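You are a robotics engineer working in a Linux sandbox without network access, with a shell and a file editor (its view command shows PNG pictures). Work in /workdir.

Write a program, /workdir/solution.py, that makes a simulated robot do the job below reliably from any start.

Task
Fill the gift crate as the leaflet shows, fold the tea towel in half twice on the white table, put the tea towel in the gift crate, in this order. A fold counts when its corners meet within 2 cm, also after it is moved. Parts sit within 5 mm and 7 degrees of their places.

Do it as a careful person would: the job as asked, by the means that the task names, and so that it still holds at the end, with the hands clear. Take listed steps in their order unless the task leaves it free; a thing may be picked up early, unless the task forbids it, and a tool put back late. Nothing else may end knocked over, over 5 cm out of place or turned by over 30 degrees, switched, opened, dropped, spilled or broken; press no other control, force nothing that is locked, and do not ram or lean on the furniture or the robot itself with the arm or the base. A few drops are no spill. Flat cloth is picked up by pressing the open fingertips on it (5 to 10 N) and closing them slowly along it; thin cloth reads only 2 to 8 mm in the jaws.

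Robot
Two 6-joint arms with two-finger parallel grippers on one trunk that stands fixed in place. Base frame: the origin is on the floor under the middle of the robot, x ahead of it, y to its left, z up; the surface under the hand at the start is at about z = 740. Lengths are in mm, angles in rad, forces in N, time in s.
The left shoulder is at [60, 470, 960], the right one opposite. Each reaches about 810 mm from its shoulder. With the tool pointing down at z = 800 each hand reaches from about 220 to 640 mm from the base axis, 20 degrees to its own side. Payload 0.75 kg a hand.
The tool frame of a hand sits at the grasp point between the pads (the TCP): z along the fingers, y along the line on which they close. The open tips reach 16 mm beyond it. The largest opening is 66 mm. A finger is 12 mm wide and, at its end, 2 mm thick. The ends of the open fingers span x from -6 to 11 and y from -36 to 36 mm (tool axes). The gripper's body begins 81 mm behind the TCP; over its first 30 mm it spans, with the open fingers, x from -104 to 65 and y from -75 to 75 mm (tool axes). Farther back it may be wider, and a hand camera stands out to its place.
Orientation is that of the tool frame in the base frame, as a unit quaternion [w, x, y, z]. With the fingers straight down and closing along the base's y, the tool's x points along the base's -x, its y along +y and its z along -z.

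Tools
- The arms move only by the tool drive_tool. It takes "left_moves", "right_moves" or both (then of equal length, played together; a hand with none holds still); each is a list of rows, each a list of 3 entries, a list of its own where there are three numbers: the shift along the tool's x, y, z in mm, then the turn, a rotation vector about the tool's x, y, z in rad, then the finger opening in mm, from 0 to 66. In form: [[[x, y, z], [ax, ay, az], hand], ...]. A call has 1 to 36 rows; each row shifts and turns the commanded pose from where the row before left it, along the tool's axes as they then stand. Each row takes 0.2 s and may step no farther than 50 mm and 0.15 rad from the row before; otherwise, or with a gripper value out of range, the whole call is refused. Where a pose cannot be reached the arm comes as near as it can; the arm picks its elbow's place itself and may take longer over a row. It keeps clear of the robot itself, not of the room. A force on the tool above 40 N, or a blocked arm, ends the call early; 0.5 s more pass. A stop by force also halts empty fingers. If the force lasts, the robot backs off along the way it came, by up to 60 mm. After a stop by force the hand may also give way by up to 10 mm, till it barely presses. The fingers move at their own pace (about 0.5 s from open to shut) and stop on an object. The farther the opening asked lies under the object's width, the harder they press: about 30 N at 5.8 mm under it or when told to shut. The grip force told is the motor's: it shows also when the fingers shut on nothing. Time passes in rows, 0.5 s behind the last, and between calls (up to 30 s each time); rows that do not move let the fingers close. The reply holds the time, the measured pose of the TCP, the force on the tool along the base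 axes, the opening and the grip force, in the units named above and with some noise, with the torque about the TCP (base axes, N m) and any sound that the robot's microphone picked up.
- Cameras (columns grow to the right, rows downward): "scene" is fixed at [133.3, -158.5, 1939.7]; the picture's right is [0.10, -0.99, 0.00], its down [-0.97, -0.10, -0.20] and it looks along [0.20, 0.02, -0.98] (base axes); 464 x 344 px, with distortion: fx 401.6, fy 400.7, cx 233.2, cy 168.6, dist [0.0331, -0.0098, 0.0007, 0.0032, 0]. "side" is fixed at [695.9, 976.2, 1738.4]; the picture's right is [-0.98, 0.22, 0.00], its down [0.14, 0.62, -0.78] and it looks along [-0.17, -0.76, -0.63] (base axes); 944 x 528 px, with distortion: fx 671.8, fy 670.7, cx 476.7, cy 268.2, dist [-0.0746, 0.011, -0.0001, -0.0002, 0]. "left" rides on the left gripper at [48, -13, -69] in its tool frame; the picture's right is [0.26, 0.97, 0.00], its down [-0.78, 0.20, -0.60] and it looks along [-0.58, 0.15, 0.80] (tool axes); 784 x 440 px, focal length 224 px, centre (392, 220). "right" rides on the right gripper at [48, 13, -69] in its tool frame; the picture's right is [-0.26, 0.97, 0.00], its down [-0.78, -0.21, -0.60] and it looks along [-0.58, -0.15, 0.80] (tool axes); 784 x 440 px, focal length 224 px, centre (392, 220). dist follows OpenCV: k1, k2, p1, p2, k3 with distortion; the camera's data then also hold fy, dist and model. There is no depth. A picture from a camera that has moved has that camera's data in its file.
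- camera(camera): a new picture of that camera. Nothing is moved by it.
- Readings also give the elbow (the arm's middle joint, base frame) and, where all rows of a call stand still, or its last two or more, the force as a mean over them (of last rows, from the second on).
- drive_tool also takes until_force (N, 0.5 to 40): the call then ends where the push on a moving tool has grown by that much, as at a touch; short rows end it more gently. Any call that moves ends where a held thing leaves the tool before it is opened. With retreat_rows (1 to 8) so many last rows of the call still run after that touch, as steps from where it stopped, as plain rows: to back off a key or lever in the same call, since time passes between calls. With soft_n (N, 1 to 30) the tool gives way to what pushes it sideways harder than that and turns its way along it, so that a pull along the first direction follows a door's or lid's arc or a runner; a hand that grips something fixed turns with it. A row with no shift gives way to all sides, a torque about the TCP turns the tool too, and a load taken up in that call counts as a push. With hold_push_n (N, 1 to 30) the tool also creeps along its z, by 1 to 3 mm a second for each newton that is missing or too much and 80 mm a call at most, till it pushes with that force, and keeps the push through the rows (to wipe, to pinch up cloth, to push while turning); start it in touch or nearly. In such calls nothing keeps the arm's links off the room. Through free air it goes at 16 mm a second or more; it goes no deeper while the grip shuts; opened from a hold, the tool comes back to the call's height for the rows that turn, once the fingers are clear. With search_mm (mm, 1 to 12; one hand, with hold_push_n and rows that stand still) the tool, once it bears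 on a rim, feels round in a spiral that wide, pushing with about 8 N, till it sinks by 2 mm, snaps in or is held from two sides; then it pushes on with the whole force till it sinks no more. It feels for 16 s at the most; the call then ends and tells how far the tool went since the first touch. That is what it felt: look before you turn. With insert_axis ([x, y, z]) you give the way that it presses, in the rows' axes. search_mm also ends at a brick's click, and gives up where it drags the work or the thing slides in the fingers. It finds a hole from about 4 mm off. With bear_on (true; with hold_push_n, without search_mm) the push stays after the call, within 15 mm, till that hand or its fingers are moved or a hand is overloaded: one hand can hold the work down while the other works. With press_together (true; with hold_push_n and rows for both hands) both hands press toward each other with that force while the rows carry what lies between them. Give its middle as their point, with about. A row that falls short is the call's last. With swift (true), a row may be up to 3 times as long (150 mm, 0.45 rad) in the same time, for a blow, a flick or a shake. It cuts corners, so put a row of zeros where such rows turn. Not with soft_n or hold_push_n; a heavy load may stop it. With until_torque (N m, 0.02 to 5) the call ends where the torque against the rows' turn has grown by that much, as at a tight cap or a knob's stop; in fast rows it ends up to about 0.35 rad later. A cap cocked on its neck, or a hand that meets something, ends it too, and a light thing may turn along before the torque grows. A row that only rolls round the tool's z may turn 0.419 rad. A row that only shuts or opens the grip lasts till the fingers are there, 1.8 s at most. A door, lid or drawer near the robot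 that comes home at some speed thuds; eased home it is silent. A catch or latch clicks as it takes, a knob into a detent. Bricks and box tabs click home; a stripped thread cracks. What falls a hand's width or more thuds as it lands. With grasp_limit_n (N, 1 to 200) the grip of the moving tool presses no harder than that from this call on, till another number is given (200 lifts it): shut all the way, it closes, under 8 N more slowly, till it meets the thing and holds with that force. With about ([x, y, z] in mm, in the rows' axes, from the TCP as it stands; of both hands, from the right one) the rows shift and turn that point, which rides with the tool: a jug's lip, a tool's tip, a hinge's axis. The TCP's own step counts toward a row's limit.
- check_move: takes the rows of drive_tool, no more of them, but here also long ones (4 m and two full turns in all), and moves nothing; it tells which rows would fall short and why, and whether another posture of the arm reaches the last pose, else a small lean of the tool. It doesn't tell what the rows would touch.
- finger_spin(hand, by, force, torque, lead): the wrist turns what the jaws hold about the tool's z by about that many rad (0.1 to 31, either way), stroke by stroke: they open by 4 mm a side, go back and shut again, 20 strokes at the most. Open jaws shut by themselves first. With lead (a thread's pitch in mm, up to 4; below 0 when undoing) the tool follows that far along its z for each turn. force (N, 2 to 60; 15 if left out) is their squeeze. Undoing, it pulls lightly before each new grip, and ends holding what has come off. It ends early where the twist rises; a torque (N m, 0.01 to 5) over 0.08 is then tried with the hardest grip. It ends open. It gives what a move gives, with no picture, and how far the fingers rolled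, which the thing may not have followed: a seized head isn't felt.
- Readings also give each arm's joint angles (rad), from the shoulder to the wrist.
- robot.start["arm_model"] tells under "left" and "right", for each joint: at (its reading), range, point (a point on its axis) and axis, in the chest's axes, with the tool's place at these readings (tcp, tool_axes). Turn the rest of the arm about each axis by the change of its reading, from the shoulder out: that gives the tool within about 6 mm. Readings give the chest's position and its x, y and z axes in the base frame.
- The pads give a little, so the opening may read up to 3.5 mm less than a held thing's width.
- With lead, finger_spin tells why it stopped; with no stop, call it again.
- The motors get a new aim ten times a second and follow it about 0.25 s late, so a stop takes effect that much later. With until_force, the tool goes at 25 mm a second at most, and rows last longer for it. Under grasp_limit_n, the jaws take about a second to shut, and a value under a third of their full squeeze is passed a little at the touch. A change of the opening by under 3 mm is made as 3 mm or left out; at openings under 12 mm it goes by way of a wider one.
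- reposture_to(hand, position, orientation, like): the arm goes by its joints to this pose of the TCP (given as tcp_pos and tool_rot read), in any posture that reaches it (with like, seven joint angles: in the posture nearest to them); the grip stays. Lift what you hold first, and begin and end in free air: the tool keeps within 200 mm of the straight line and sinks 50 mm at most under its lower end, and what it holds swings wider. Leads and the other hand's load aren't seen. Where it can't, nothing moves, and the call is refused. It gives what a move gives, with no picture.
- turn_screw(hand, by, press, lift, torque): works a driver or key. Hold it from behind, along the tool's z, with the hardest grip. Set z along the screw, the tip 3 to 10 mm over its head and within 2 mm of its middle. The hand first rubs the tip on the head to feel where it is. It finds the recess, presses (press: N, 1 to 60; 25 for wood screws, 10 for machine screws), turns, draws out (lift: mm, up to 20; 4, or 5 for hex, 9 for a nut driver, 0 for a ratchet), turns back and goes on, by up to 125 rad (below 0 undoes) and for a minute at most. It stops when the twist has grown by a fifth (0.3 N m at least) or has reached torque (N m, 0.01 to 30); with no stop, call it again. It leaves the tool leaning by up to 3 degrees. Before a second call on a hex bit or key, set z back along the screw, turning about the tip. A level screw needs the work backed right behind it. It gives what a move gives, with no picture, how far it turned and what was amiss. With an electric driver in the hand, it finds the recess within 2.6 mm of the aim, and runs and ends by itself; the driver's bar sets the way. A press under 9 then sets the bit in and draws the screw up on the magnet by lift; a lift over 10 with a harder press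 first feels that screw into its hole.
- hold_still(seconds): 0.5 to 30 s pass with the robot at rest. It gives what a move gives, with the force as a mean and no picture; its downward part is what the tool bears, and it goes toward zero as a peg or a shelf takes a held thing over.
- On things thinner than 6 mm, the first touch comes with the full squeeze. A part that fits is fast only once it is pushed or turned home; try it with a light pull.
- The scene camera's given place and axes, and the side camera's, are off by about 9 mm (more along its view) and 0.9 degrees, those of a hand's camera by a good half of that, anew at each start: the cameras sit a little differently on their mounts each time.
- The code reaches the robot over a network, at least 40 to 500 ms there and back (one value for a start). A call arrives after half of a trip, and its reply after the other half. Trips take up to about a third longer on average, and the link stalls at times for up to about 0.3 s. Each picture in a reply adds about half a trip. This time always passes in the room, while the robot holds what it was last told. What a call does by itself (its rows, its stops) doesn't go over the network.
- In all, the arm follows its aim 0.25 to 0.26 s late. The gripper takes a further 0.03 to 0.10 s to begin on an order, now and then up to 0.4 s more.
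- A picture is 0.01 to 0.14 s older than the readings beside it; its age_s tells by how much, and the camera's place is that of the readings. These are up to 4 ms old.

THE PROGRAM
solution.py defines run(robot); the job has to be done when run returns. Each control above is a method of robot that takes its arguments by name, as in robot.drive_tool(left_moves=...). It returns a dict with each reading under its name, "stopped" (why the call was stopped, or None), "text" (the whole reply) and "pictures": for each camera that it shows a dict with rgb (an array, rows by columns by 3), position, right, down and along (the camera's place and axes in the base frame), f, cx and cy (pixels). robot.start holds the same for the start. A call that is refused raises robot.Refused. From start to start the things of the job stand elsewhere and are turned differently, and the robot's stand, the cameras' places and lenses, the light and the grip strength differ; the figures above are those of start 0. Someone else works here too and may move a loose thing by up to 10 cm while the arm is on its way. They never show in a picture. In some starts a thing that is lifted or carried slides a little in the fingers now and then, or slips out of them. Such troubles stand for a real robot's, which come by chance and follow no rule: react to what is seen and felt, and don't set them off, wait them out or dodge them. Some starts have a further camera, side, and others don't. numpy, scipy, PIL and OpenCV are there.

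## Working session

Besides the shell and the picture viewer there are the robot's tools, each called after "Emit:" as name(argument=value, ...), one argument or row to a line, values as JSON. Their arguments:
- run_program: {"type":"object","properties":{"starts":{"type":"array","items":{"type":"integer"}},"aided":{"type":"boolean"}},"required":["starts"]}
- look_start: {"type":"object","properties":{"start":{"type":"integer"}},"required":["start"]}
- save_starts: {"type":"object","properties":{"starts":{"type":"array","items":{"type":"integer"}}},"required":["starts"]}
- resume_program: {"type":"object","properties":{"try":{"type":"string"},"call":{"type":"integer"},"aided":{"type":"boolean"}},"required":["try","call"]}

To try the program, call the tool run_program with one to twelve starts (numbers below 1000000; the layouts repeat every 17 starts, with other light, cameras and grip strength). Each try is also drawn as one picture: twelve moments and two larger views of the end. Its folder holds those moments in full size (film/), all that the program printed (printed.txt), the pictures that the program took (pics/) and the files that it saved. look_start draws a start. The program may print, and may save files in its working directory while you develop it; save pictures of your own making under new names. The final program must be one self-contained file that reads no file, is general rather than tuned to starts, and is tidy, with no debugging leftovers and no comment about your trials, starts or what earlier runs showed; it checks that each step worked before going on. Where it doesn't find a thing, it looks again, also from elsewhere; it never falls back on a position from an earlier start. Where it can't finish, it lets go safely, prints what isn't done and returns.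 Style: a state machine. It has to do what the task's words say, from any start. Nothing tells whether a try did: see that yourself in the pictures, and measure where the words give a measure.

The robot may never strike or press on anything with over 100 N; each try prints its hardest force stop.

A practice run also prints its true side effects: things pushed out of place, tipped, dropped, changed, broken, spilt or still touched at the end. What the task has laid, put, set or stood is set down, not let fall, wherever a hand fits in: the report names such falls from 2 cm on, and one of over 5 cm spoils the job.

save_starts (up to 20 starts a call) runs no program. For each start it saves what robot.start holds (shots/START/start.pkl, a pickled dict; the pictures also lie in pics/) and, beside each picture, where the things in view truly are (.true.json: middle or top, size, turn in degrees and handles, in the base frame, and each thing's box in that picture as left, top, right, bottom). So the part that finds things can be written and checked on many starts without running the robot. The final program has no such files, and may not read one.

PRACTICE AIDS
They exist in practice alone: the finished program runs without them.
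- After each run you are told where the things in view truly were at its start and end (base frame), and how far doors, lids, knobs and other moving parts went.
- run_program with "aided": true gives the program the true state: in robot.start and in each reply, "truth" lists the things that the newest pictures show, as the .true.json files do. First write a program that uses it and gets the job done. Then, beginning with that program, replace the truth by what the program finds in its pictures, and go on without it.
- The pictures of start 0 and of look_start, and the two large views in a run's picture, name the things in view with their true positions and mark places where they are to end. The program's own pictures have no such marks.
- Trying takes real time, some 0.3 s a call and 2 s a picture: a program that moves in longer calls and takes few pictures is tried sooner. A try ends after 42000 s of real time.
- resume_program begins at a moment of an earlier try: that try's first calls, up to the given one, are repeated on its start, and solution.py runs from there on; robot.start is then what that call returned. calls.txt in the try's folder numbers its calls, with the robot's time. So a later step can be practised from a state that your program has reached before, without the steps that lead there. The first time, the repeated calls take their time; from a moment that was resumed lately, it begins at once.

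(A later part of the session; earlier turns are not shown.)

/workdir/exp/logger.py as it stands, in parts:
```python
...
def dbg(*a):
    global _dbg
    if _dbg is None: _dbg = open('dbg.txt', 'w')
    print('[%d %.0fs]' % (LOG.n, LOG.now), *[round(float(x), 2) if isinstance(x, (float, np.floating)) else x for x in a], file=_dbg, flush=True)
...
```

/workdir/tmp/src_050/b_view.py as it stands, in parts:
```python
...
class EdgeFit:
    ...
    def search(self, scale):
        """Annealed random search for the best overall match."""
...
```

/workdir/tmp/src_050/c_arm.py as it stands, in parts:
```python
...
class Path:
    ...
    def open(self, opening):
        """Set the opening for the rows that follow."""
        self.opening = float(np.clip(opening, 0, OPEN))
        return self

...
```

Emit:
run_program(
  starts=[136,137,138,139,140,141,142,143,144,145,146,147],
  aided=true,
)

```text
start 136: the program ran to its end; ended at 1260 s after 749 calls; force stops 0; side effects: none; picture: runs/050_start136/film.png
truly, at the start (base frame, mm): gift crate middle [435.0, -477.0, 760.0], turned 89.0 degrees; crate divider middle [405.0, 265.0, 767.0], turned -156.0 degrees; rhubarb sauce jar middle [480.0, -222.0, 768.0], turned 139.0 degrees; chia jam jar middle [489.0, -75.0, 768.0], turned 174.0 degrees; maple syrup jar middle [676.0, -356.0, 768.0], turned -68.0 degrees; chutney jar middle [568.0, -186.0, 768.0], turned 53.0 degrees; jam spoon middle [516.0, 164.0, 804.0], turned -68.0 degrees; syrup dipper middle [537.0, 112.0, 800.0], turned -68.0 degrees; tea towel middle [377.0, 31.0, 761.0], its own corners [[489.0, 39.0, 741.0], [388.0, 41.0, 741.0], [265.0, -34.0, 741.0], [336.0, 56.0, 791.0]], 18% lying open; white table top [530.0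, -100.0, 740.0], turned 90.0 degrees; gift crate top [465.0, -477.0, 746.0], turned -91.0 degrees; spoon holder middle [527.0, 138.0, 760.0], turned -68.0 degrees; slotted block middle [405.0, 265.0, 749.0], turned -66.0 degrees; gift crate leaflet middle [739.0, -25.0, 873.0], turned -90.0 degrees
truly, at the end (base frame, mm): gift crate middle [440.0, -477.0, 760.0], turned 89.0 degrees; crate divider middle [372.0, -476.0, 767.0], turned 89.0 degrees; rhubarb sauce jar middle [339.0, -544.0, 774.0], turned 110.0 degrees; chia jam jar middle [338.0, -489.0, 774.0], turned -5.0 degrees; maple syrup jar middle [340.0, -436.0, 774.0], turned 143.0 degrees; chutney jar middle [344.0, -381.0, 774.0], turned -21.0 degrees; jam spoon middle [352.0, -585.0, 798.0], turned 89.0 degrees; syrup dipper middle [321.0, -583.0, 795.0], turned -139.0 degrees; tea towel middle [459.0, -465.0, 752.0], its own corners [[530.0, -371.0, 756.0], [529.0, -378.0, 754.0], [534.0, -357.0, 747.0], [531.0, -372.0, 765.0]], 25% lying open; white table top [530.0, -100.0, 740.0], turned 90.0 degrees; gift crate top [470.0, -478.0, 746.0], turned -91.0 degrees
truly, parts that move: door lever turns from 0 (shut) to 40 (open) degrees: -0 at the start, -0 to -0 on the way, -0 at the end; light switch rocker turns from -7 (shut) to 7 (open) degrees: 7 at the start, 7 to 7 on the way, 7 at the end
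began 17:42:08
The crate is filled, and the folded towel lies in it.
ended 18:39:19 real 3431 cpu 55 sim 1259.4

start 137: the program ran to its end; ended at 1632 s after 1057 calls; force stops 0; side effects: none; picture: runs/050_start137/film.png
truly, at the start (base frame, mm): gift crate middle [430.0, -234.0, 760.0], turned -93.0 degrees; crate divider middle [413.0, 341.0, 767.0], turned 147.0 degrees; rhubarb sauce jar middle [650.0, -194.0, 768.0], turned 50.0 degrees; chia jam jar middle [554.0, 75.0, 768.0], turned -130.0 degrees; maple syrup jar middle [668.0, -302.0, 768.0], turned 9.0 degrees; chutney jar middle [508.0, -42.0, 768.0], turned -11.0 degrees; jam spoon middle [599.0, 354.0, 804.0], turned -104.0 degrees; syrup dipper middle [586.0, 300.0, 800.0], turned -104.0 degrees; tea towel middle [451.0, 190.0, 760.0], its own corners [[561.0, 199.0, 741.0], [486.0, 246.0, 741.0], [322.0, 133.0, 741.0], [404.0, 228.0, 762.0]], 18% lying open; white table top [580.0, 50.0, 740.0], turned 90.0 degrees; gift crate top [400.0, -233.0, 746.0], turned 87.0 degrees; slotted block middle [413.0, 341.0, 749.0], turned -123.0 degrees; spoon holder middle [592.0, 327.0, 760.0], turned -104.0 degrees
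truly, at the end (base frame, mm): gift crate middle [422.0, -231.0, 761.0], turned -93.0 degrees; crate divider middle [489.0, -234.0, 768.0], turned 87.0 degrees; rhubarb sauce jar middle [518.0, -165.0, 776.0], turned 36.0 degrees; chia jam jar middle [518.0, -220.0, 776.0], turned -40.0 degrees; maple syrup jar middle [518.0, -274.0, 775.0], turned 40.0 degrees; chutney jar middle [520.0, -330.0, 775.0], turned -11.0 degrees; jam spoon middle [516.0, -130.0, 800.0], turned -86.0 degrees; syrup dipper middle [544.0, -131.0, 796.0], turned 158.0 degrees; tea towel middle [457.0, -10.0, 747.0], its own corners [[552.0, 76.0, 746.0], [552.0, 67.0, 749.0], [331.0, -24.0, 741.0], [567.0, 70.0, 741.0]], 29% lying open; white table top [580.0, 50.0, 740.0], turned 90.0 degrees; gift crate top [392.0, -230.0, 747.0], turned 87.0 degrees; slotted block middle [414.0, 344.0, 749.0], turned -122.0 degrees
truly, parts that move: door lever turns from 0 (shut) to 40 (open) degrees: -0 at the start, -0 to -0 on the way, -0 at the end
began 17:42:02
Stopped, because in step SECOND_FOLD the fold is not even. Not done: the towel is not folded and in the crate.
ended 18:59:51 real 4670 cpu 70 sim 1631.8

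start 138: the program ran to its end; ended at 1161 s after 800 calls; force stops 0; side effects: none; picture: runs/050_start138/film.png
truly, at the start (base frame, mm): gift crate middle [435.0, -332.0, 760.0], turned -92.0 degrees; crate divider middle [410.0, 299.0, 767.0], turned 166.0 degrees; rhubarb sauce jar middle [612.0, -161.0, 768.0], turned -90.0 degrees; chia jam jar middle [381.0, -137.0, 768.0], turned 86.0 degrees; maple syrup jar middle [727.0, -328.0, 768.0], turned -139.0 degrees; chutney jar middle [628.0, -305.0, 768.0], turned 34.0 degrees; jam spoon middle [595.0, 250.0, 804.0], turned -78.0 degrees; syrup dipper middle [607.0, 195.0, 800.0], turned -78.0 degrees; tea towel middle [454.0, 45.0, 759.0], its own corners [[575.0, 42.0, 741.0], [488.0, 91.0, 741.0], [310.0, -2.0, 742.0], [419.0, 27.0, 758.0]], 20% lying open; white table top [580.0, -50.0, 740.0], turned 90.0 degrees; gift crate top [405.0, -331.0, 746.0], turned 88.0 degrees; slotted block middle [410.0, 299.0, 749.0], turned -104.0 degrees; spoon holder middle [601.0, 222.0, 760.0], turned -78.0 degrees
truly, at the end (base frame, mm): gift crate middle [434.0, -333.0, 760.0], turned -92.0 degrees; crate divider middle [503.0, -335.0, 767.0], turned 88.0 degrees; rhubarb sauce jar middle [535.0, -268.0, 774.0], turned -121.0 degrees; chia jam jar middle [534.0, -323.0, 774.0], turned 117.0 degrees; maple syrup jar middle [531.0, -379.0, 774.0], turned -95.0 degrees; chutney jar middle [530.0, -434.0, 774.0], turned -27.0 degrees; jam spoon middle [524.0, -228.0, 798.0], turned -92.0 degrees; syrup dipper middle [552.0, -228.0, 795.0], turned 76.0 degrees; tea towel middle [404.0, -335.0, 753.0], its own corners [[468.0, -231.0, 749.0], [454.0, -230.0, 764.0], [469.0, -232.0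, 755.0], [463.0, -232.0, 750.0]], 25% lying open; white table top [580.0, -50.0, 740.0], turned 90.0 degrees; gift crate top [404.0, -332.0, 746.0], turned 88.0 degrees
truly, parts that move: light switch rocker turns from -7 (shut) to 7 (open) degrees: 7 at the start, 7 to 7 on the way, 7 at the end
began 17:42:14
The crate is filled, and the folded towel lies in it.
ended 18:40:12 real 3477 cpu 55 sim 1160.8

start 139: the program ran to its end; ended at 973 s after 677 calls; force stops 0; side effects: none; picture: runs/050_start139/film.png
truly, at the start (base frame, mm): gift crate middle [483.0, -356.0, 760.0], turned -179.0 degrees; crate divider middle [405.0, 380.0, 767.0], turned -158.0 degrees; rhubarb sauce jar middle [506.0, -117.0, 768.0], turned 51.0 degrees; chia jam jar middle [358.0, -37.0, 768.0], turned -4.0 degrees; maple syrup jar middle [689.0, -253.0, 768.0], turned -65.0 degrees; chutney jar middle [554.0, 70.0, 768.0], turned 144.0 degrees; jam spoon middle [692.0, 427.0, 804.0], turned -64.0 degrees; syrup dipper middle [717.0, 376.0, 800.0], turned -64.0 degrees; tea towel middle [418.0, 170.0, 759.0], its own corners [[531.0, 177.0, 741.0], [452.0, 222.0, 741.0], [290.0, 107.0, 741.0], [380.0, 194.0, 776.0]], 19% lying open; white table top [580.0, 50.0, 740.0], turned 90.0 degrees; gift crate top [482.0, -325.0, 746.0], turned 1.0 degrees
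truly, at the end (base frame, mm): gift crate middle [492.0, -358.0, 760.0], turned -179.0 degrees; crate divider middle [494.0, -426.0, 767.0], turned 1.0 degrees; rhubarb sauce jar middle [560.0, -454.0, 774.0], turned 97.0 degrees; chia jam jar middle [507.0, -458.0, 774.0], turned -106.0 degrees; maple syrup jar middle [452.0, -460.0, 774.0], turned -19.0 degrees; chutney jar middle [396.0, -461.0, 774.0], turned 173.0 degrees; jam spoon middle [602.0, -442.0, 798.0], turned -179.0 degrees; syrup dipper middle [600.0, -471.0, 795.0], turned -144.0 degrees; tea towel middle [504.0, -7.0, 747.0], its own corners [[319.0, 70.0, 744.0], [397.0, 13.0, 743.0], [487.0, -94.0, 747.0], [488.0, 127.0, 741.0]], 46% lying open; white table top [580.0, 50.0, 740.0], turned 90.0 degrees; gift crate top [491.0, -328.0, 746.0], turned 1.0 degrees; slotted block middle [405.0, 380.0, 749.0], turned -68.0 degrees
truly, parts that move: door lever turns from 0 (shut) to 40 (open) degrees: -0 at the start, -0 to -0 on the way, -0 at the end; light switch rocker turns from -7 (shut) to 7 (open) degrees: 7 at the start, 7 to 7 on the way, 7 at the end
began 17:41:29
Stopped, because in step SPREAD it does not lie flat. Not done: the towel is not folded and in the crate.
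ended 18:24:16 real 2567 cpu 50 sim 973.1

start 140: the program ran to its end; ended at 1368 s after 853 calls; force stops 0; side effects: none; picture: runs/050_start140/film.png
truly, at the start (base frame, mm): gift crate middle [423.0, -270.0, 760.0], turned 93.0 degrees; crate divider middle [379.0, 354.0, 767.0], turned -173.0 degrees; rhubarb sauce jar middle [657.0, -268.0, 768.0], turned 170.0 degrees; chia jam jar middle [476.0, 32.0, 768.0], turned 152.0 degrees; maple syrup jar middle [675.0, -358.0, 768.0], turned -171.0 degrees; chutney jar middle [425.0, -54.0, 768.0], turned -148.0 degrees; jam spoon middle [593.0, 372.0, 804.0], turned -85.0 degrees; syrup dipper middle [598.0, 316.0, 800.0], turned -85.0 degrees; tea towel middle [384.0, 94.0, 760.0], its own corners [[495.0, 97.0, 741.0], [427.0, 143.0, 741.0], [238.0, 52.0, 741.0], [362.0, 95.0, 777.0]], 20% lying open; white table top [530.0, 0.0, 740.0], turned 90.0 degrees; gift crate top [453.0, -268.0, 746.0], turned -87.0 degrees; slotted block middle [379.0, 354.0, 749.0], turned -83.0 degrees
truly, at the end (base frame, mm): gift crate middle [431.0, -263.0, 760.0], turned 92.0 degrees; crate divider middle [363.0, -266.0, 767.0], turned 92.0 degrees; rhubarb sauce jar middle [334.0, -332.0, 774.0], turned -26.0 degrees; chia jam jar middle [331.0, -277.0, 774.0], turned 86.0 degrees; maple syrup jar middle [333.0, -223.0, 774.0], turned 130.0 degrees; chutney jar middle [334.0, -165.0, 774.0], turned -60.0 degrees; jam spoon middle [347.0, -374.0, 798.0], turned 89.0 degrees; syrup dipper middle [319.0, -375.0, 795.0], turned 11.0 degrees; tea towel middle [466.0, -262.0, 751.0], its own corners [[552.0, -176.0, 760.0], [552.0, -179.0, 762.0], [520.0, -167.0, 769.0], [552.0, -173.0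, 755.0]], 26% lying open; white table top [530.0, 0.0, 740.0], turned 90.0 degrees; gift crate top [461.0, -263.0, 746.0], turned -88.0 degrees; slotted block middle [379.0, 354.0, 749.0], turned -83.0 degrees
truly, parts that move: door lever turns from 0 (shut) to 40 (open) degrees: -0 at the start, -0 to -0 on the way, -0 at the end; light switch rocker turns from -7 (shut) to 7 (open) degrees: 7 at the start, 7 to 7 on the way, 7 at the end
began 17:42:06
The crate is filled, and the folded towel lies in it.
ended 18:42:39 real 3634 cpu 62 sim 1368.0

start 141: the program ran to its end; ended at 1101 s after 768 calls; force stops 0; side effects: none; picture: runs/050_start141/film.png
truly, at the start (base frame, mm): gift crate middle [410.0, -189.0, 760.0], turned -174.0 degrees; crate divider middle [413.0, 340.0, 767.0], turned 161.0 degrees; rhubarb sauce jar middle [644.0, -204.0, 768.0], turned -77.0 degrees; chia jam jar middle [721.0, -287.0, 768.0], turned 22.0 degrees; maple syrup jar middle [610.0, -401.0, 768.0], turned -83.0 degrees; chutney jar middle [584.0, 21.0, 768.0], turned -155.0 degrees; jam spoon middle [602.0, 280.0, 804.0], turned -116.0 degrees; syrup dipper middle [578.0, 229.0, 800.0], turned -116.0 degrees; tea towel middle [422.0, 99.0, 762.0], its own corners [[524.0, 104.0, 741.0], [450.0, 150.0, 741.0], [302.0, 38.0, 741.0], [391.0, 141.0, 779.0]], 17% lying open; white table top [530.0, 0.0, 740.0], turned 90.0 degrees; gift crate top [407.0, -159.0, 746.0], turned 6.0 degrees
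truly, at the end (base frame, mm): gift crate middle [409.0, -199.0, 760.0], turned -173.0 degrees; crate divider middle [417.0, -267.0, 767.0], turned 7.0 degrees; rhubarb sauce jar middle [485.0, -293.0, 774.0], turned -27.0 degrees; chia jam jar middle [432.0, -299.0, 774.0], turned -43.0 degrees; maple syrup jar middle [383.0, -305.0, 774.0], turned -134.0 degrees; chutney jar middle [326.0, -312.0, 774.0], turned 121.0 degrees; jam spoon middle [527.0, -272.0, 798.0], turned -173.0 degrees; syrup dipper middle [530.0, -300.0, 795.0], turned -144.0 degrees; tea towel middle [411.0, -156.0, 753.0], its own corners [[331.0, -86.0, 759.0], [311.0, -95.0, 755.0], [301.0, -87.0, 758.0], [310.0, -119.0, 771.0]], 26% lying open; white table top [530.0, 0.0, 740.0], turned 90.0 degrees; gift crate top [405.0, -169.0, 746.0], turned 7.0 degrees; slotted block middle [413.0, 340.0, 749.0], turned -109.0 degrees
truly, parts that move: door lever turns from 0 (shut) to 40 (open) degrees: -0 at the start, -0 to -0 on the way, -0 at the end
began 17:41:33
The crate is filled, and the folded towel lies in it.
ended 18:28:37 real 2824 cpu 60 sim 1101.2

start 142: the program ran to its end; ended at 1222 s after 674 calls; force stops 0; side effects: none; picture: runs/050_start142/film.png
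truly, at the start (base frame, mm): gift crate middle [618.0, -385.0, 760.0], turned -56.0 degrees; crate divider middle [406.0, 348.0, 767.0], turned 161.0 degrees; rhubarb sauce jar middle [390.0, -142.0, 768.0], turned -9.0 degrees; chia jam jar middle [606.0, 75.0, 768.0], turned -43.0 degrees; maple syrup jar middle [626.0, -142.0, 768.0], turned -131.0 degrees; chutney jar middle [513.0, -124.0, 768.0], turned 68.0 degrees; jam spoon middle [646.0, 442.0, 804.0], turned -105.0 degrees; syrup dipper middle [632.0, 388.0, 800.0], turned -105.0 degrees; tea towel middle [456.0, 157.0, 759.0], its own corners [[571.0, 124.0, 741.0], [517.0, 190.0, 741.0], [313.0, 144.0, 741.0], [440.0, 207.0, 782.0]], 19% lying open; white table top [580.0, 50.0, 740.0], turned 90.0 degrees; gift crate top [593.0, -402.0, 746.0], turned 124.0 degrees; slotted block middle [406.0, 348.0, 749.0], turned -109.0 degrees
truly, at the end (base frame, mm): gift crate middle [616.0, -387.0, 760.0], turned -56.0 degrees; crate divider middle [672.0, -348.0, 767.0], turned 124.0 degrees; rhubarb sauce jar middle [660.0, -276.0, 774.0], turned 40.0 degrees; chia jam jar middle [691.0, -320.0, 774.0], turned -25.0 degrees; maple syrup jar middle [723.0, -365.0, 774.0], turned 147.0 degrees; chutney jar middle [752.0, -409.0, 774.0], turned 73.0 degrees; jam spoon middle [627.0, -248.0, 798.0], turned 123.0 degrees; syrup dipper middle [650.0, -232.0, 795.0], turned -174.0 degrees; tea towel middle [600.0, -400.0, 753.0], its own corners [[591.0, -276.0, 756.0], [572.0, -298.0, 760.0], [568.0, -291.0, 766.0], [596.0, -273.0, 747.0]], 25% lying open; white table top [580.0, 50.0, 740.0], turned 90.0 degrees; gift crate top [590.0, -403.0, 746.0], turned 124.0 degrees; slotted block middle [406.0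, 348.0, 749.0], turned -109.0 degrees
truly, parts that move: door lever turns from 0 (shut) to 40 (open) degrees: -0 at the start, -0 to -0 on the way, -0 at the end
began 17:42:09
The crate is filled, and the folded towel lies in it.
ended 18:30:04 real 2875 cpu 40 sim 1221.6

start 143: the program ran to its end; ended at 1529 s after 1059 calls; force stops 0; side effects: none; picture: runs/050_start143/film.png
truly, at the start (base frame, mm): gift crate middle [444.0, -220.0, 760.0], turned -6.0 degrees; crate divider middle [461.0, 216.0, 767.0], turned -171.0 degrees; rhubarb sauce jar middle [719.0, -279.0, 768.0], turned 163.0 degrees; chia jam jar middle [432.0, -439.0, 768.0], turned 117.0 degrees; maple syrup jar middle [667.0, -420.0, 768.0], turned 120.0 degrees; chutney jar middle [631.0, -338.0, 768.0], turned -93.0 degrees; jam spoon middle [619.0, 352.0, 804.0], turned -76.0 degrees; syrup dipper middle [633.0, 298.0, 800.0], turned -76.0 degrees; tea towel middle [434.0, 32.0, 760.0], its own corners [[557.0, 34.0, 741.0], [475.0, 75.0, 741.0], [309.0, -28.0, 741.0], [418.0, 63.0, 786.0]], 19% lying open; white table top [580.0, -50.0, 740.0], turned 90.0 degrees; gift crate top [440.0, -250.0, 746.0], turned 174.0 degrees; slotted block middle [461.0, 216.0, 749.0], turned -81.0 degrees; gift crate leaflet middle [709.0, -4.0, 873.0], turned -90.0 degrees; spoon holder middle [626.0, 325.0, 760.0], turned -76.0 degrees
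truly, at the end (base frame, mm): gift crate middle [453.0, -216.0, 760.0], turned -7.0 degrees; crate divider middle [460.0, -148.0, 767.0], turned -7.0 degrees; rhubarb sauce jar middle [401.0, -107.0, 774.0], turned -132.0 degrees; chia jam jar middle [452.0, -112.0, 774.0], turned 171.0 degrees; maple syrup jar middle [503.0, -118.0, 774.0], turned 163.0 degrees; chutney jar middle [557.0, -124.0, 774.0], turned -70.0 degrees; jam spoon middle [356.0, -116.0, 798.0], turned 170.0 degrees; syrup dipper middle [357.0, -90.0, 795.0], turned -141.0 degrees; tea towel middle [465.0, -255.0, 753.0], its own corners [[389.0, -166.0, 753.0], [390.0, -188.0, 753.0], [384.0, -159.0, 753.0], [392.0, -176.0, 774.0]], 25% lying open; white table top [580.0, -50.0, 740.0], turned 90.0 degrees; gift crate top [450.0, -246.0, 746.0], turned 173.0 degrees
truly, parts that move: door lever turns from 0 (shut) to 40 (open) degrees: -0 at the start, -0 to -0 on the way, -0 at the end; light switch rocker turns from -7 (shut) to 7 (open) degrees: 7 at the start, 7 to 7 on the way, 7 at the end
began 17:41:32
The crate is filled, and the folded towel lies in it.
ended 18:42:34 real 3662 cpu 89 sim 1529.4

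start 144: the program ran to its end; ended at 1569 s after 817 calls; force stops 1, the hardest at 42 N; side effects: none; picture: runs/050_start144/film.png
truly, at the start (base frame, mm): gift crate middle [439.0, -323.0, 760.0], turned -102.0 degrees; crate divider middle [429.0, 268.0, 767.0], turned -168.0 degrees; rhubarb sauce jar middle [585.0, -69.0, 768.0], turned -98.0 degrees; chia jam jar middle [735.0, -275.0, 768.0], turned -9.0 degrees; maple syrup jar middle [658.0, -400.0, 768.0], turned -178.0 degrees; chutney jar middle [446.0, -74.0, 768.0], turned 105.0 degrees; jam spoon middle [613.0, 380.0, 804.0], turned -100.0 degrees; syrup dipper middle [603.0, 325.0, 800.0], turned -100.0 degrees; tea towel middle [423.0, 112.0, 761.0], its own corners [[527.0, 140.0, 741.0], [464.0, 181.0, 741.0], [304.0, 34.0, 741.0], [395.0, 124.0, 776.0]], 19% lying open; white table top [530.0, 0.0, 740.0], turned 90.0 degrees; gift crate top [410.0, -317.0, 746.0], turned 78.0 degrees; slotted block middle [429.0, 268.0, 749.0], turned -78.0 degrees; gift crate leaflet middle [734.0, 36.0, 873.0], turned -90.0 degrees; spoon holder middle [608.0, 352.0, 760.0], turned -100.0 degrees
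truly, at the end (base frame, mm): gift crate middle [436.0, -327.0, 760.0], turned -101.0 degrees; crate divider middle [503.0, -341.0, 767.0], turned 79.0 degrees; rhubarb sauce jar middle [542.0, -277.0, 774.0], turned -139.0 degrees; chia jam jar middle [534.0, -335.0, 774.0], turned 100.0 degrees; maple syrup jar middle [524.0, -389.0, 774.0], turned -144.0 degrees; chutney jar middle [512.0, -446.0, 774.0], turned 5.0 degrees; jam spoon middle [542.0, -237.0, 798.0], turned -98.0 degrees; syrup dipper middle [570.0, -243.0, 794.0], turned 15.0 degrees; tea towel middle [435.0, -310.0, 756.0], its own corners [[515.0, -216.0, 757.0], [491.0, -223.0, 767.0], [507.0, -242.0, 785.0], [515.0, -228.0, 753.0]], 24% lying open; white table top [530.0, 0.0, 740.0], turned 90.0 degrees; gift crate top [406.0, -321.0, 746.0], turned 79.0 degrees
truly, parts that move: door lever turns from 0 (shut) to 40 (open) degrees: -0 at the start, -0 to -0 on the way, -0 at the end
began 17:42:07
The crate is filled, and the folded towel lies in it.
ended 18:47:20 real 3913 cpu 57 sim 1568.9

start 145: the program ran to its end; ended at 1359 s after 1076 calls; force stops 0; side effects: gift dipper on the floor; picture: runs/050_start145/film.png
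truly, at the start (base frame, mm): gift crate middle [429.0, -356.0, 760.0], turned 98.0 degrees; crate divider middle [433.0, 318.0, 767.0], turned 156.0 degrees; rhubarb sauce jar middle [498.0, -66.0, 768.0], turned 117.0 degrees; chia jam jar middle [475.0, 9.0, 768.0], turned 92.0 degrees; maple syrup jar middle [684.0, -236.0, 768.0], turned -93.0 degrees; chutney jar middle [348.0, -92.0, 768.0], turned 125.0 degrees; jam spoon middle [580.0, 388.0, 804.0], turned -90.0 degrees; syrup dipper middle [580.0, 332.0, 800.0], turned -90.0 degrees; tea towel middle [370.0, 48.0, 760.0], its own corners [[502.0, 65.0, 741.0], [396.0, 92.0, 741.0], [247.0, -15.0, 741.0], [314.0, 88.0, 755.0]], 20% lying open; white table top [530.0, 0.0, 740.0], turned 90.0 degrees; gift crate top [459.0, -352.0, 746.0], turned -82.0 degrees; slotted block middle [433.0, 318.0, 749.0], turned -114.0 degrees; gift crate leaflet middle [724.0, 133.0, 873.0], turned -92.0 degrees; spoon holder middle [580.0, 360.0, 760.0], turned -90.0 degrees
truly, at the end (base frame, mm): gift crate middle [431.0, -352.0, 760.0], turned 98.0 degrees; crate divider middle [363.0, -361.0, 767.0], turned -82.0 degrees; rhubarb sauce jar middle [345.0, -433.0, 774.0], turned -84.0 degrees; chia jam jar middle [335.0, -381.0, 774.0], turned -81.0 degrees; maple syrup jar middle [326.0, -324.0, 774.0], turned -146.0 degrees; chutney jar middle [322.0, -272.0, 774.0], turned 43.0 degrees; jam spoon middle [361.0, -471.0, 798.0], turned 98.0 degrees; syrup dipper middle [168.0, 656.0, 7.0], turned 8.0 degrees; tea towel middle [459.0, -356.0, 753.0], its own corners [[511.0, -297.0, 757.0], [486.0, -256.0, 752.0], [498.0, -235.0, 748.0], [490.0, -242.0, 762.0]], 25% lying open; white table top [530.0, 0.0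, 740.0], turned 90.0 degrees; gift crate top [461.0, -348.0, 746.0], turned -82.0 degrees
truly, parts that move: door lever turns from 0 (shut) to 40 (open) degrees: -0 at the start, -0 to -0 on the way, -0 at the end
began 17:41:34
The crate is filled, and the folded towel lies in it.
ended 18:33:57 real 3143 cpu 104 sim 1359.4

start 146: the program ran to its end; ended at 965 s after 649 calls; force stops 0; side effects: none; picture: runs/050_start146/film.png
truly, at the start (base frame, mm): gift crate middle [416.0, -375.0, 760.0], turned 85.0 degrees; crate divider middle [442.0, 295.0, 767.0], turned -146.0 degrees; rhubarb sauce jar middle [467.0, -155.0, 768.0], turned -81.0 degrees; chia jam jar middle [671.0, -229.0, 768.0], turned 155.0 degrees; maple syrup jar middle [675.0, -331.0, 768.0], turned 62.0 degrees; chutney jar middle [493.0, -22.0, 768.0], turned -121.0 degrees; jam spoon middle [612.0, 395.0, 804.0], turned -112.0 degrees; syrup dipper middle [591.0, 343.0, 800.0], turned -112.0 degrees; tea towel middle [434.0, 98.0, 760.0], its own corners [[554.0, 112.0, 741.0], [461.0, 144.0, 741.0], [309.0, 22.0, 741.0], [399.0, 148.0, 776.0]], 20% lying open; white table top [530.0, 0.0, 740.0], turned 90.0 degrees; gift crate top [446.0, -378.0, 746.0], turned -95.0 degrees; slotted block middle [442.0, 295.0, 749.0], turned -56.0 degrees; gift crate leaflet middle [731.0, 70.0, 873.0], turned -86.0 degrees
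truly, at the end (base frame, mm): gift crate middle [417.0, -371.0, 760.0], turned 85.0 degrees; crate divider middle [349.0, -364.0, 767.0], turned -95.0 degrees; rhubarb sauce jar middle [314.0, -431.0, 774.0], turned -146.0 degrees; chia jam jar middle [316.0, -374.0, 774.0], turned 120.0 degrees; maple syrup jar middle [322.0, -320.0, 774.0], turned 11.0 degrees; chutney jar middle [327.0, -266.0, 774.0], turned 159.0 degrees; jam spoon middle [321.0, -473.0, 798.0], turned -95.0 degrees; syrup dipper middle [293.0, -468.0, 795.0], turned 115.0 degrees; tea towel middle [454.0, -377.0, 751.0], its own corners [[524.0, -282.0, 754.0], [529.0, -277.0, 747.0], [522.0, -277.0, 749.0], [522.0, -278.0, 750.0]], 25% lying open; white table top [530.0, 0.0, 740.0], turned 90.0 degrees; gift crate top [447.0, -374.0, 746.0], turned -95.0 degrees
truly, parts that move: door lever turns from 0 (shut) to 40 (open) degrees: -0 at the start, -0 to -0 on the way, -0 at the end; light switch rocker turns from -7 (shut) to 7 (open) degrees: 7 at the start, 7 to 7 on the way, 7 at the end
began 17:41:34
The crate is filled, and the folded towel lies in it.
ended 18:25:57 real 2663 cpu 49 sim 965.3

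start 147: the program ran to its end; ended at 1755 s after 947 calls; force stops 0; side effects: none; picture: runs/050_start147/film.png
truly, at the start (base frame, mm): gift crate middle [416.0, -197.0, 760.0], turned 88.0 degrees; crate divider middle [433.0, 356.0, 767.0], turned 173.0 degrees; rhubarb sauce jar middle [614.0, -244.0, 768.0], turned -117.0 degrees; chia jam jar middle [710.0, -309.0, 768.0], turned 8.0 degrees; maple syrup jar middle [606.0, -352.0, 768.0], turned -138.0 degrees; chutney jar middle [626.0, 107.0, 768.0], turned -39.0 degrees; jam spoon middle [628.0, 312.0, 804.0], turned -89.0 degrees; syrup dipper middle [629.0, 256.0, 800.0], turned -89.0 degrees; tea towel middle [423.0, 128.0, 759.0], its own corners [[544.0, 137.0, 741.0], [464.0, 177.0, 741.0], [285.0, 76.0, 743.0], [392.0, 123.0, 767.0]], 19% lying open; white table top [580.0, 0.0, 740.0], turned 90.0 degrees; gift crate top [447.0, -198.0, 746.0], turned -92.0 degrees; slotted block middle [433.0, 356.0, 749.0], turned -97.0 degrees
truly, at the end (base frame, mm): gift crate middle [425.0, -188.0, 760.0], turned 88.0 degrees; crate divider middle [357.0, -186.0, 767.0], turned -92.0 degrees; rhubarb sauce jar middle [320.0, -249.0, 774.0], turned -171.0 degrees; chia jam jar middle [327.0, -195.0, 774.0], turned -45.0 degrees; maple syrup jar middle [333.0, -141.0, 774.0], turned -28.0 degrees; chutney jar middle [336.0, -82.0, 774.0], turned -168.0 degrees; jam spoon middle [334.0, -292.0, 798.0], turned -97.0 degrees; syrup dipper middle [307.0, -290.0, 795.0], turned 141.0 degrees; tea towel middle [458.0, -181.0, 752.0], its own corners [[552.0, -107.0, 766.0], [547.0, -126.0, 764.0], [536.0, -167.0, 753.0], [552.0, -116.0, 765.0]], 25% lying open; white table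 top [580.0, 0.0, 740.0], turned 90.0 degrees; gift crate top [455.0, -189.0, 746.0], turned -92.0 degrees; slotted block middle [433.0, 356.0, 749.0], turned -97.0 degrees
truly, parts that move: door lever turns from 0 (shut) to 40 (open) degrees: -0 at the start, -0 to -0 on the way, -0 at the end; light switch rocker turns from -7 (shut) to 7 (open) degrees: 7 at the start, 7 to 7 on the way, 7 at the end
began 17:41:33
The crate is filled, and the folded towel lies in it.
ended 19:01:34 real 4801 cpu 69 sim 1755.1
```

```bash
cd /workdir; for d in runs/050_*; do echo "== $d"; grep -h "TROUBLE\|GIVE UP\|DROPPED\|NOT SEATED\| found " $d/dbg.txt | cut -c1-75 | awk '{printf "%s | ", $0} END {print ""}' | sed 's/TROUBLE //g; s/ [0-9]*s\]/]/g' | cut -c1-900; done
```

```text
== runs/050_start136
[299] TAKE_DIAGONAL it has left the fingers | [534] TAKE_EDGE the hands cannot get there | 
== runs/050_start137
[38] DROPPED | [39] HAND_OVER it is not in the fingers | [57] found divider 0.26 [ -9.4   2.1 -14.    0.3  90.   73. ] | [94] PLACE one end has missed its slot | [161] PICK it is not where it was | [177] found red jar 0.14 [-1.3 -3.2  0.5 -0.   0.   0. ] | [786] SPREAD it does not lie flat | [872] SPREAD it does not lie flat | [1042] SECOND_FOLD the fold is not even | [1045] GIVE UP in step SECOND_FOLD the fold is not even | 
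== runs/050_start138

== runs/050_start139
[62] PLACE one end has missed its slot | [136] PICK stopped in row 4 (right hand): the held thing left  | [152] found purple jar 0.07 [ 0.1 -3.1  0.5  0.   0.   0. ] | [553] SPREAD it does not lie flat | [613] SPREAD it does not lie flat | [673] SPREAD it does not lie flat | [676] GIVE UP in step SPREAD it does not lie flat | 
== runs/050_start140
[129] PICK it is not where it was | [145] found yellow jar 0.11 [-0.3  1.3  0.5 -0.   0.   0. ] | [223] DROPPED | [225] HAND_OVER it is not in the fingers | [253] found spoon 0.06 [-0.3  1.7 -0.4  0.2 90.  90. ] | 
== runs/050_start141
[167] PICK stopped in row 4 (right hand): the held thing left  | [183] found green jar 0.05 [-1.   0.9  0.5 -0.   0.   0. ] | [221] NOT SEATED | [221] PICK no hand can take it | [244] found green jar 0.3 [-1.9  5.6 -4.5  0.   0.  17. ] | [252] PICK stopped in row 4 (right hand): the held thing left  | 
== runs/050_start142

== runs/050_start143
[239] DROPPED | [241] HAND_OVER it is not in the fingers | [294] found dipper 0.18 [-3.3  2.5  2.6 -0.  90.  85. ] | [294] PICK no hand can take it | [315] found dipper 0.27 [-3.2  2.4  2.6 -0.  90.  85. ] | [315] PICK no hand can take it | [336] found dipper 0.38 [-2.4  2.9  2.6 -0.  90.  85. ] | [336] PICK no hand can take it | [419] found dipper 0.43 [-3.3  2.1  2.6 -0.  90.  85. ] | [419] PICK no hand can take it | [512] found dipper 0.53 [-25.5   6.3  13.4   0.   87.7  85. ] | [763] TAKE_DIAGONAL the fingers do not catch it | [811] TAKE_DIAGONAL the fingers do not catch it | 
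== runs/050_start144
[574] TURN_TOWEL the fingers do not catch it | 
== runs/050_start145
[244] HAND_OVER the fingers missed it | [252] RESCUE_PART it is not in the fingers | [329] found dipper 0.36 [  439.6 -1107.8   750.8     0.     93.8    85 | [338] PICK the fingers missed it | [364] found dipper 0.38 [  429.8 -1112.5   732.4     0.     93.7    85 | [364] PICK no hand can take it | [380] found dipper 0.37 [  444.5 -1112.7   732.      0.     92.6    85 | [380] PICK no hand can take it | [463] found dipper 0.51 [ 269.1 -340.1  751.7    0.    90.    85. ] | [463] PICK no hand can take it | [546] found dipper 0.54 [ 264.4 -343.3  767.2    0.    93.2   85. ] | [556] PICK the fingers missed it | [634] found dipper 0.52 [  407.9 -1116.8   742.6     0.     90.     85 | [634] PICK no hand can take it | [637] GIVE UP in step PICK no hand can take it | 
== runs/050_start146
[142] DROPPED | 
== runs/050_start147
[564] SPREAD it does not lie flat | [718] SPREAD it does not lie flat | 
```

```bash
cd /workdir; for d in runs/050_*; do echo "== ${d: -3}"; python3 - $d <<'E'
import sys,re
for l in open(sys.argv[1]+'/dbg.txt'):
    n=l[1:].split()[0]
    st=re.search(r'(left \(.*|L2 .*)',l); st=st[1].replace(', ',',') if st else ''
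    if 'VARIANT' in l: print(' ',n,l.split(']',1)[1].strip())
    elif 'F1 unpinched' in l: print('   ',n,'F1u',st,end='')
    elif 'FOLDED' in l and '==' not in l: print('   ',n,'FOLDED',st)
    elif 'STOWED' in l: print('   ',n,'STOWED',st)
E
done
```

```text
== 136
  273 VARIANT -0.4 6 2.5
    409 F1u left (-3,-11,1) right (11,7,2)    414 FOLDED left (-5,-10,2) right (3,6,2)
    468 FOLDED L2 (-3,2,1) L3 (-18,6,9) L4 (-23,9,13) max 27
  477 VARIANT 0 6 5.0
    642 F1u left (9,-13,8) right (3,14,2)    647 FOLDED left (7,-13,12) right (0,16,3)
    702 FOLDED L2 (-9,-9,6) L3 (-15,-1,7) L4 (-13,2,15) max 19
    737 STOWED L2 (-5,-21,7) L3 (-4,-14,9) L4 (-3,-15,18) max 23
== 137
  413 VARIANT -0.8 6 5.0
    510 F1u left (26,-5,-9) right (7,8,2)    515 FOLDED left (22,-5,-10) right (7,7,2)
    569 FOLDED L2 (9,-30,-10) L3 (10,-19,3) L4 (-10,-20,20) max 36
  578 VARIANT -0.4 14 2.5
    973 F1u left (1,-18,2) right (13,6,3)    978 FOLDED left (-4,-22,6) right (11,7,2)
    1033 FOLDED left (-15,6,5) right (221,91,7)
== 138
  270 VARIANT 0 14 2.5
    418 F1u left (3,-9,1) right (2,5,4)    423 FOLDED left (-1,-10,1) right (2,5,4)
    476 FOLDED L2 (3,-4,2) L3 (2,-14,7) L4 (-4,-15,8) max 17
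  485 VARIANT -0.8 0 0
    703 F1u left (1,-3,1) right (13,1,10)    708 FOLDED left (2,-2,4) right (4,1,6)
    752 FOLDED L2 (-6,1,0) L3 (-1,-3,5) L4 (-7,3,11) max 13
    788 STOWED L2 (-5,-1,1) L3 (1,-1,6) L4 (-14,1,15) max 20
== 139
  348 VARIANT -0.4 0 0
    434 F1u left (7,-11,4) right (14,13,1)    439 FOLDED left (-1,-14,2) right (12,15,2)
    483 FOLDED L2 (-11,2,1) L3 (-6,-13,1) L4 (6,-1,3) max 17
  492 VARIANT 0 6 2.5
== 140
  357 VARIANT -0.8 6 2.5
    456 F1u left (3,-3,0) right (1,1,2)    461 FOLDED left (-2,-4,0) right (1,0,2)
    516 FOLDED L2 (0,1,2) L3 (-7,-10,18) L4 (-12,-9,5) max 21
  525 VARIANT -0.4 6 5.0
    736 F1u left (2,-13,-3) right (-1,7,0)    741 FOLDED left (-3,-12,-3) right (-1,7,1)
    795 FOLDED L2 (-1,0,1) L3 (-2,-6,8) L4 (-35,-1,17) max 38
    830 STOWED L2 (0,-3,5) L3 (0,-5,7) L4 (-32,7,14) max 35
== 141
  355 VARIANT 0 6 5.0
    476 F1u left (-5,-17,-4) right (1,3,2)    481 FOLDED left (-8,-17,-3) right (1,1,2)
    535 FOLDED left (-14,15,0) right (192,35,-22)
  544 VARIANT -0.8 14 2.5
    651 F1u left (8,-13,2) right (19,16,17)    656 FOLDED left (6,-9,2) right (6,14,6)
    710 FOLDED L2 (-10,-12,3) L3 (0,-29,11) L4 (-27,-8,21) max 35
    745 STOWED L2 (10,-9,-3) L3 (30,1,1) L4 (10,-33,14) max 41
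== 142
  335 VARIANT -0.4 14 2.5
    429 F1u left (11,-5,-4) right (42,7,-4)    434 FOLDED left (-1,-9,0) right (45,9,-3)
    487 FOLDED left (1,0,2) right (139,93,6)
  496 VARIANT 0 0 0
    579 F1u left (7,-15,2) right (17,19,2)    584 FOLDED left (-3,-15,2) right (14,21,2)
    627 FOLDED L2 (-8,3,10) L3 (-36,-5,12) L4 (-36,7,17) max 40
    662 STOWED L2 (-5,-3,9) L3 (-24,-25,13) L4 (-28,-18,19) max 38
== 143
  557 VARIANT -0.8 0 0
    664 F1u left (2,-1,2) right (5,3,2)    669 FOLDED left (0,0,1) right (5,2,2)
    712 FOLDED L2 (1,0,2) L3 (-2,-11,16) L4 (-8,-5,17) max 19
  721 VARIANT -0.4 6 2.5
    939 F1u left (20,-22,12) right (-3,14,5)    944 FOLDED left (25,-24,16) right (-4,14,4)
    998 FOLDED L2 (-23,-12,-1) L3 (2,-10,-4) L4 (-16,-6,19) max 29
    1033 STOWED L2 (6,-29,0) L3 (5,-7,0) L4 (9,-18,22) max 29
== 144
  270 VARIANT 0 6 2.5
    370 F1u left (55,-7,2) right (15,7,2)    375 FOLDED left (55,-10,1) right (13,6,2)
    429 FOLDED L2 (-8,-52,-1) L3 (-5,-13,8) L4 (-5,-5,11) max 52
  438 VARIANT -0.8 6 5.0
    522 F1u left (2,-12,2) right (17,1,5)    527 FOLDED left (0,-12,2) right (9,5,4)
    696 F1u left (1,-11,2) right (11,7,2)    701 FOLDED left (0,-13,2) right (-1,13,2)
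    756 FOLDED L2 (-7,4,4) L3 (8,-17,20) L4 (-25,6,30) max 41
    791 STOWED L2 (0,-12,-3) L3 (-8,-26,26) L4 (-23,-8,11) max 37
== 145
  637 VARIANT -0.4 6 5.0
    735 F1u left (1,-4,2) right (3,2,2)    740 FOLDED left (-2,-4,2) right (3,2,2)
    794 FOLDED L2 (1,1,2) L3 (-3,-6,15) L4 (-11,1,14) max 17
  803 VARIANT 0 14 2.5
    968 F1u left (14,-12,7) right (52,4,1)    973 FOLDED left (11,-18,5) right (53,4,0)
    1028 FOLDED L2 (-19,-17,4) L3 (1,-70,23) L4 (-13,-5,12) max 73
    1063 STOWED L2 (-12,-21,4) L3 (13,-62,9) L4 (-8,-7,14) max 63
== 146
  288 VARIANT -0.8 14 2.5
    376 F1u left (5,-10,2) right (6,2,3)    381 FOLDED left (-1,-11,1) right (5,3,3)
    436 FOLDED L2 (-4,3,1) L3 (9,-11,6) L4 (0,6,4) max 19
  445 VARIANT -0.4 0 0
    553 F1u left (-1,-10,2) right (1,8,6)    558 FOLDED left (-5,-11,0) right (-1,7,6)
    602 FOLDED L2 (-14,6,-1) L3 (-10,3,1) L4 (-10,3,3) max 15
    637 STOWED L2 (-7,0,2) L3 (-7,-1,3) L4 (-5,-5,7) max 9
== 147
  310 VARIANT 0 0 0
    409 F1u left (3,-12,0) right (8,0,3)    414 FOLDED left (1,-11,0) right (7,-1,3)
    457 FOLDED L2 (-3,-2,2) L3 (15,-7,4) L4 (-24,9,3) max 42
  466 VARIANT -0.8 6 2.5
    828 F1u left (1,-10,2) right (47,5,-2)    833 FOLDED left (2,-10,2) right (49,7,-3)
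    888 FOLDED L2 (-7,1,2) L3 (-18,-57,6) L4 (-16,-25,19) max 60
    924 STOWED L2 (-1,-9,-1) L3 (-18,-60,-13) L4 (-5,-19,-3) max 63
```

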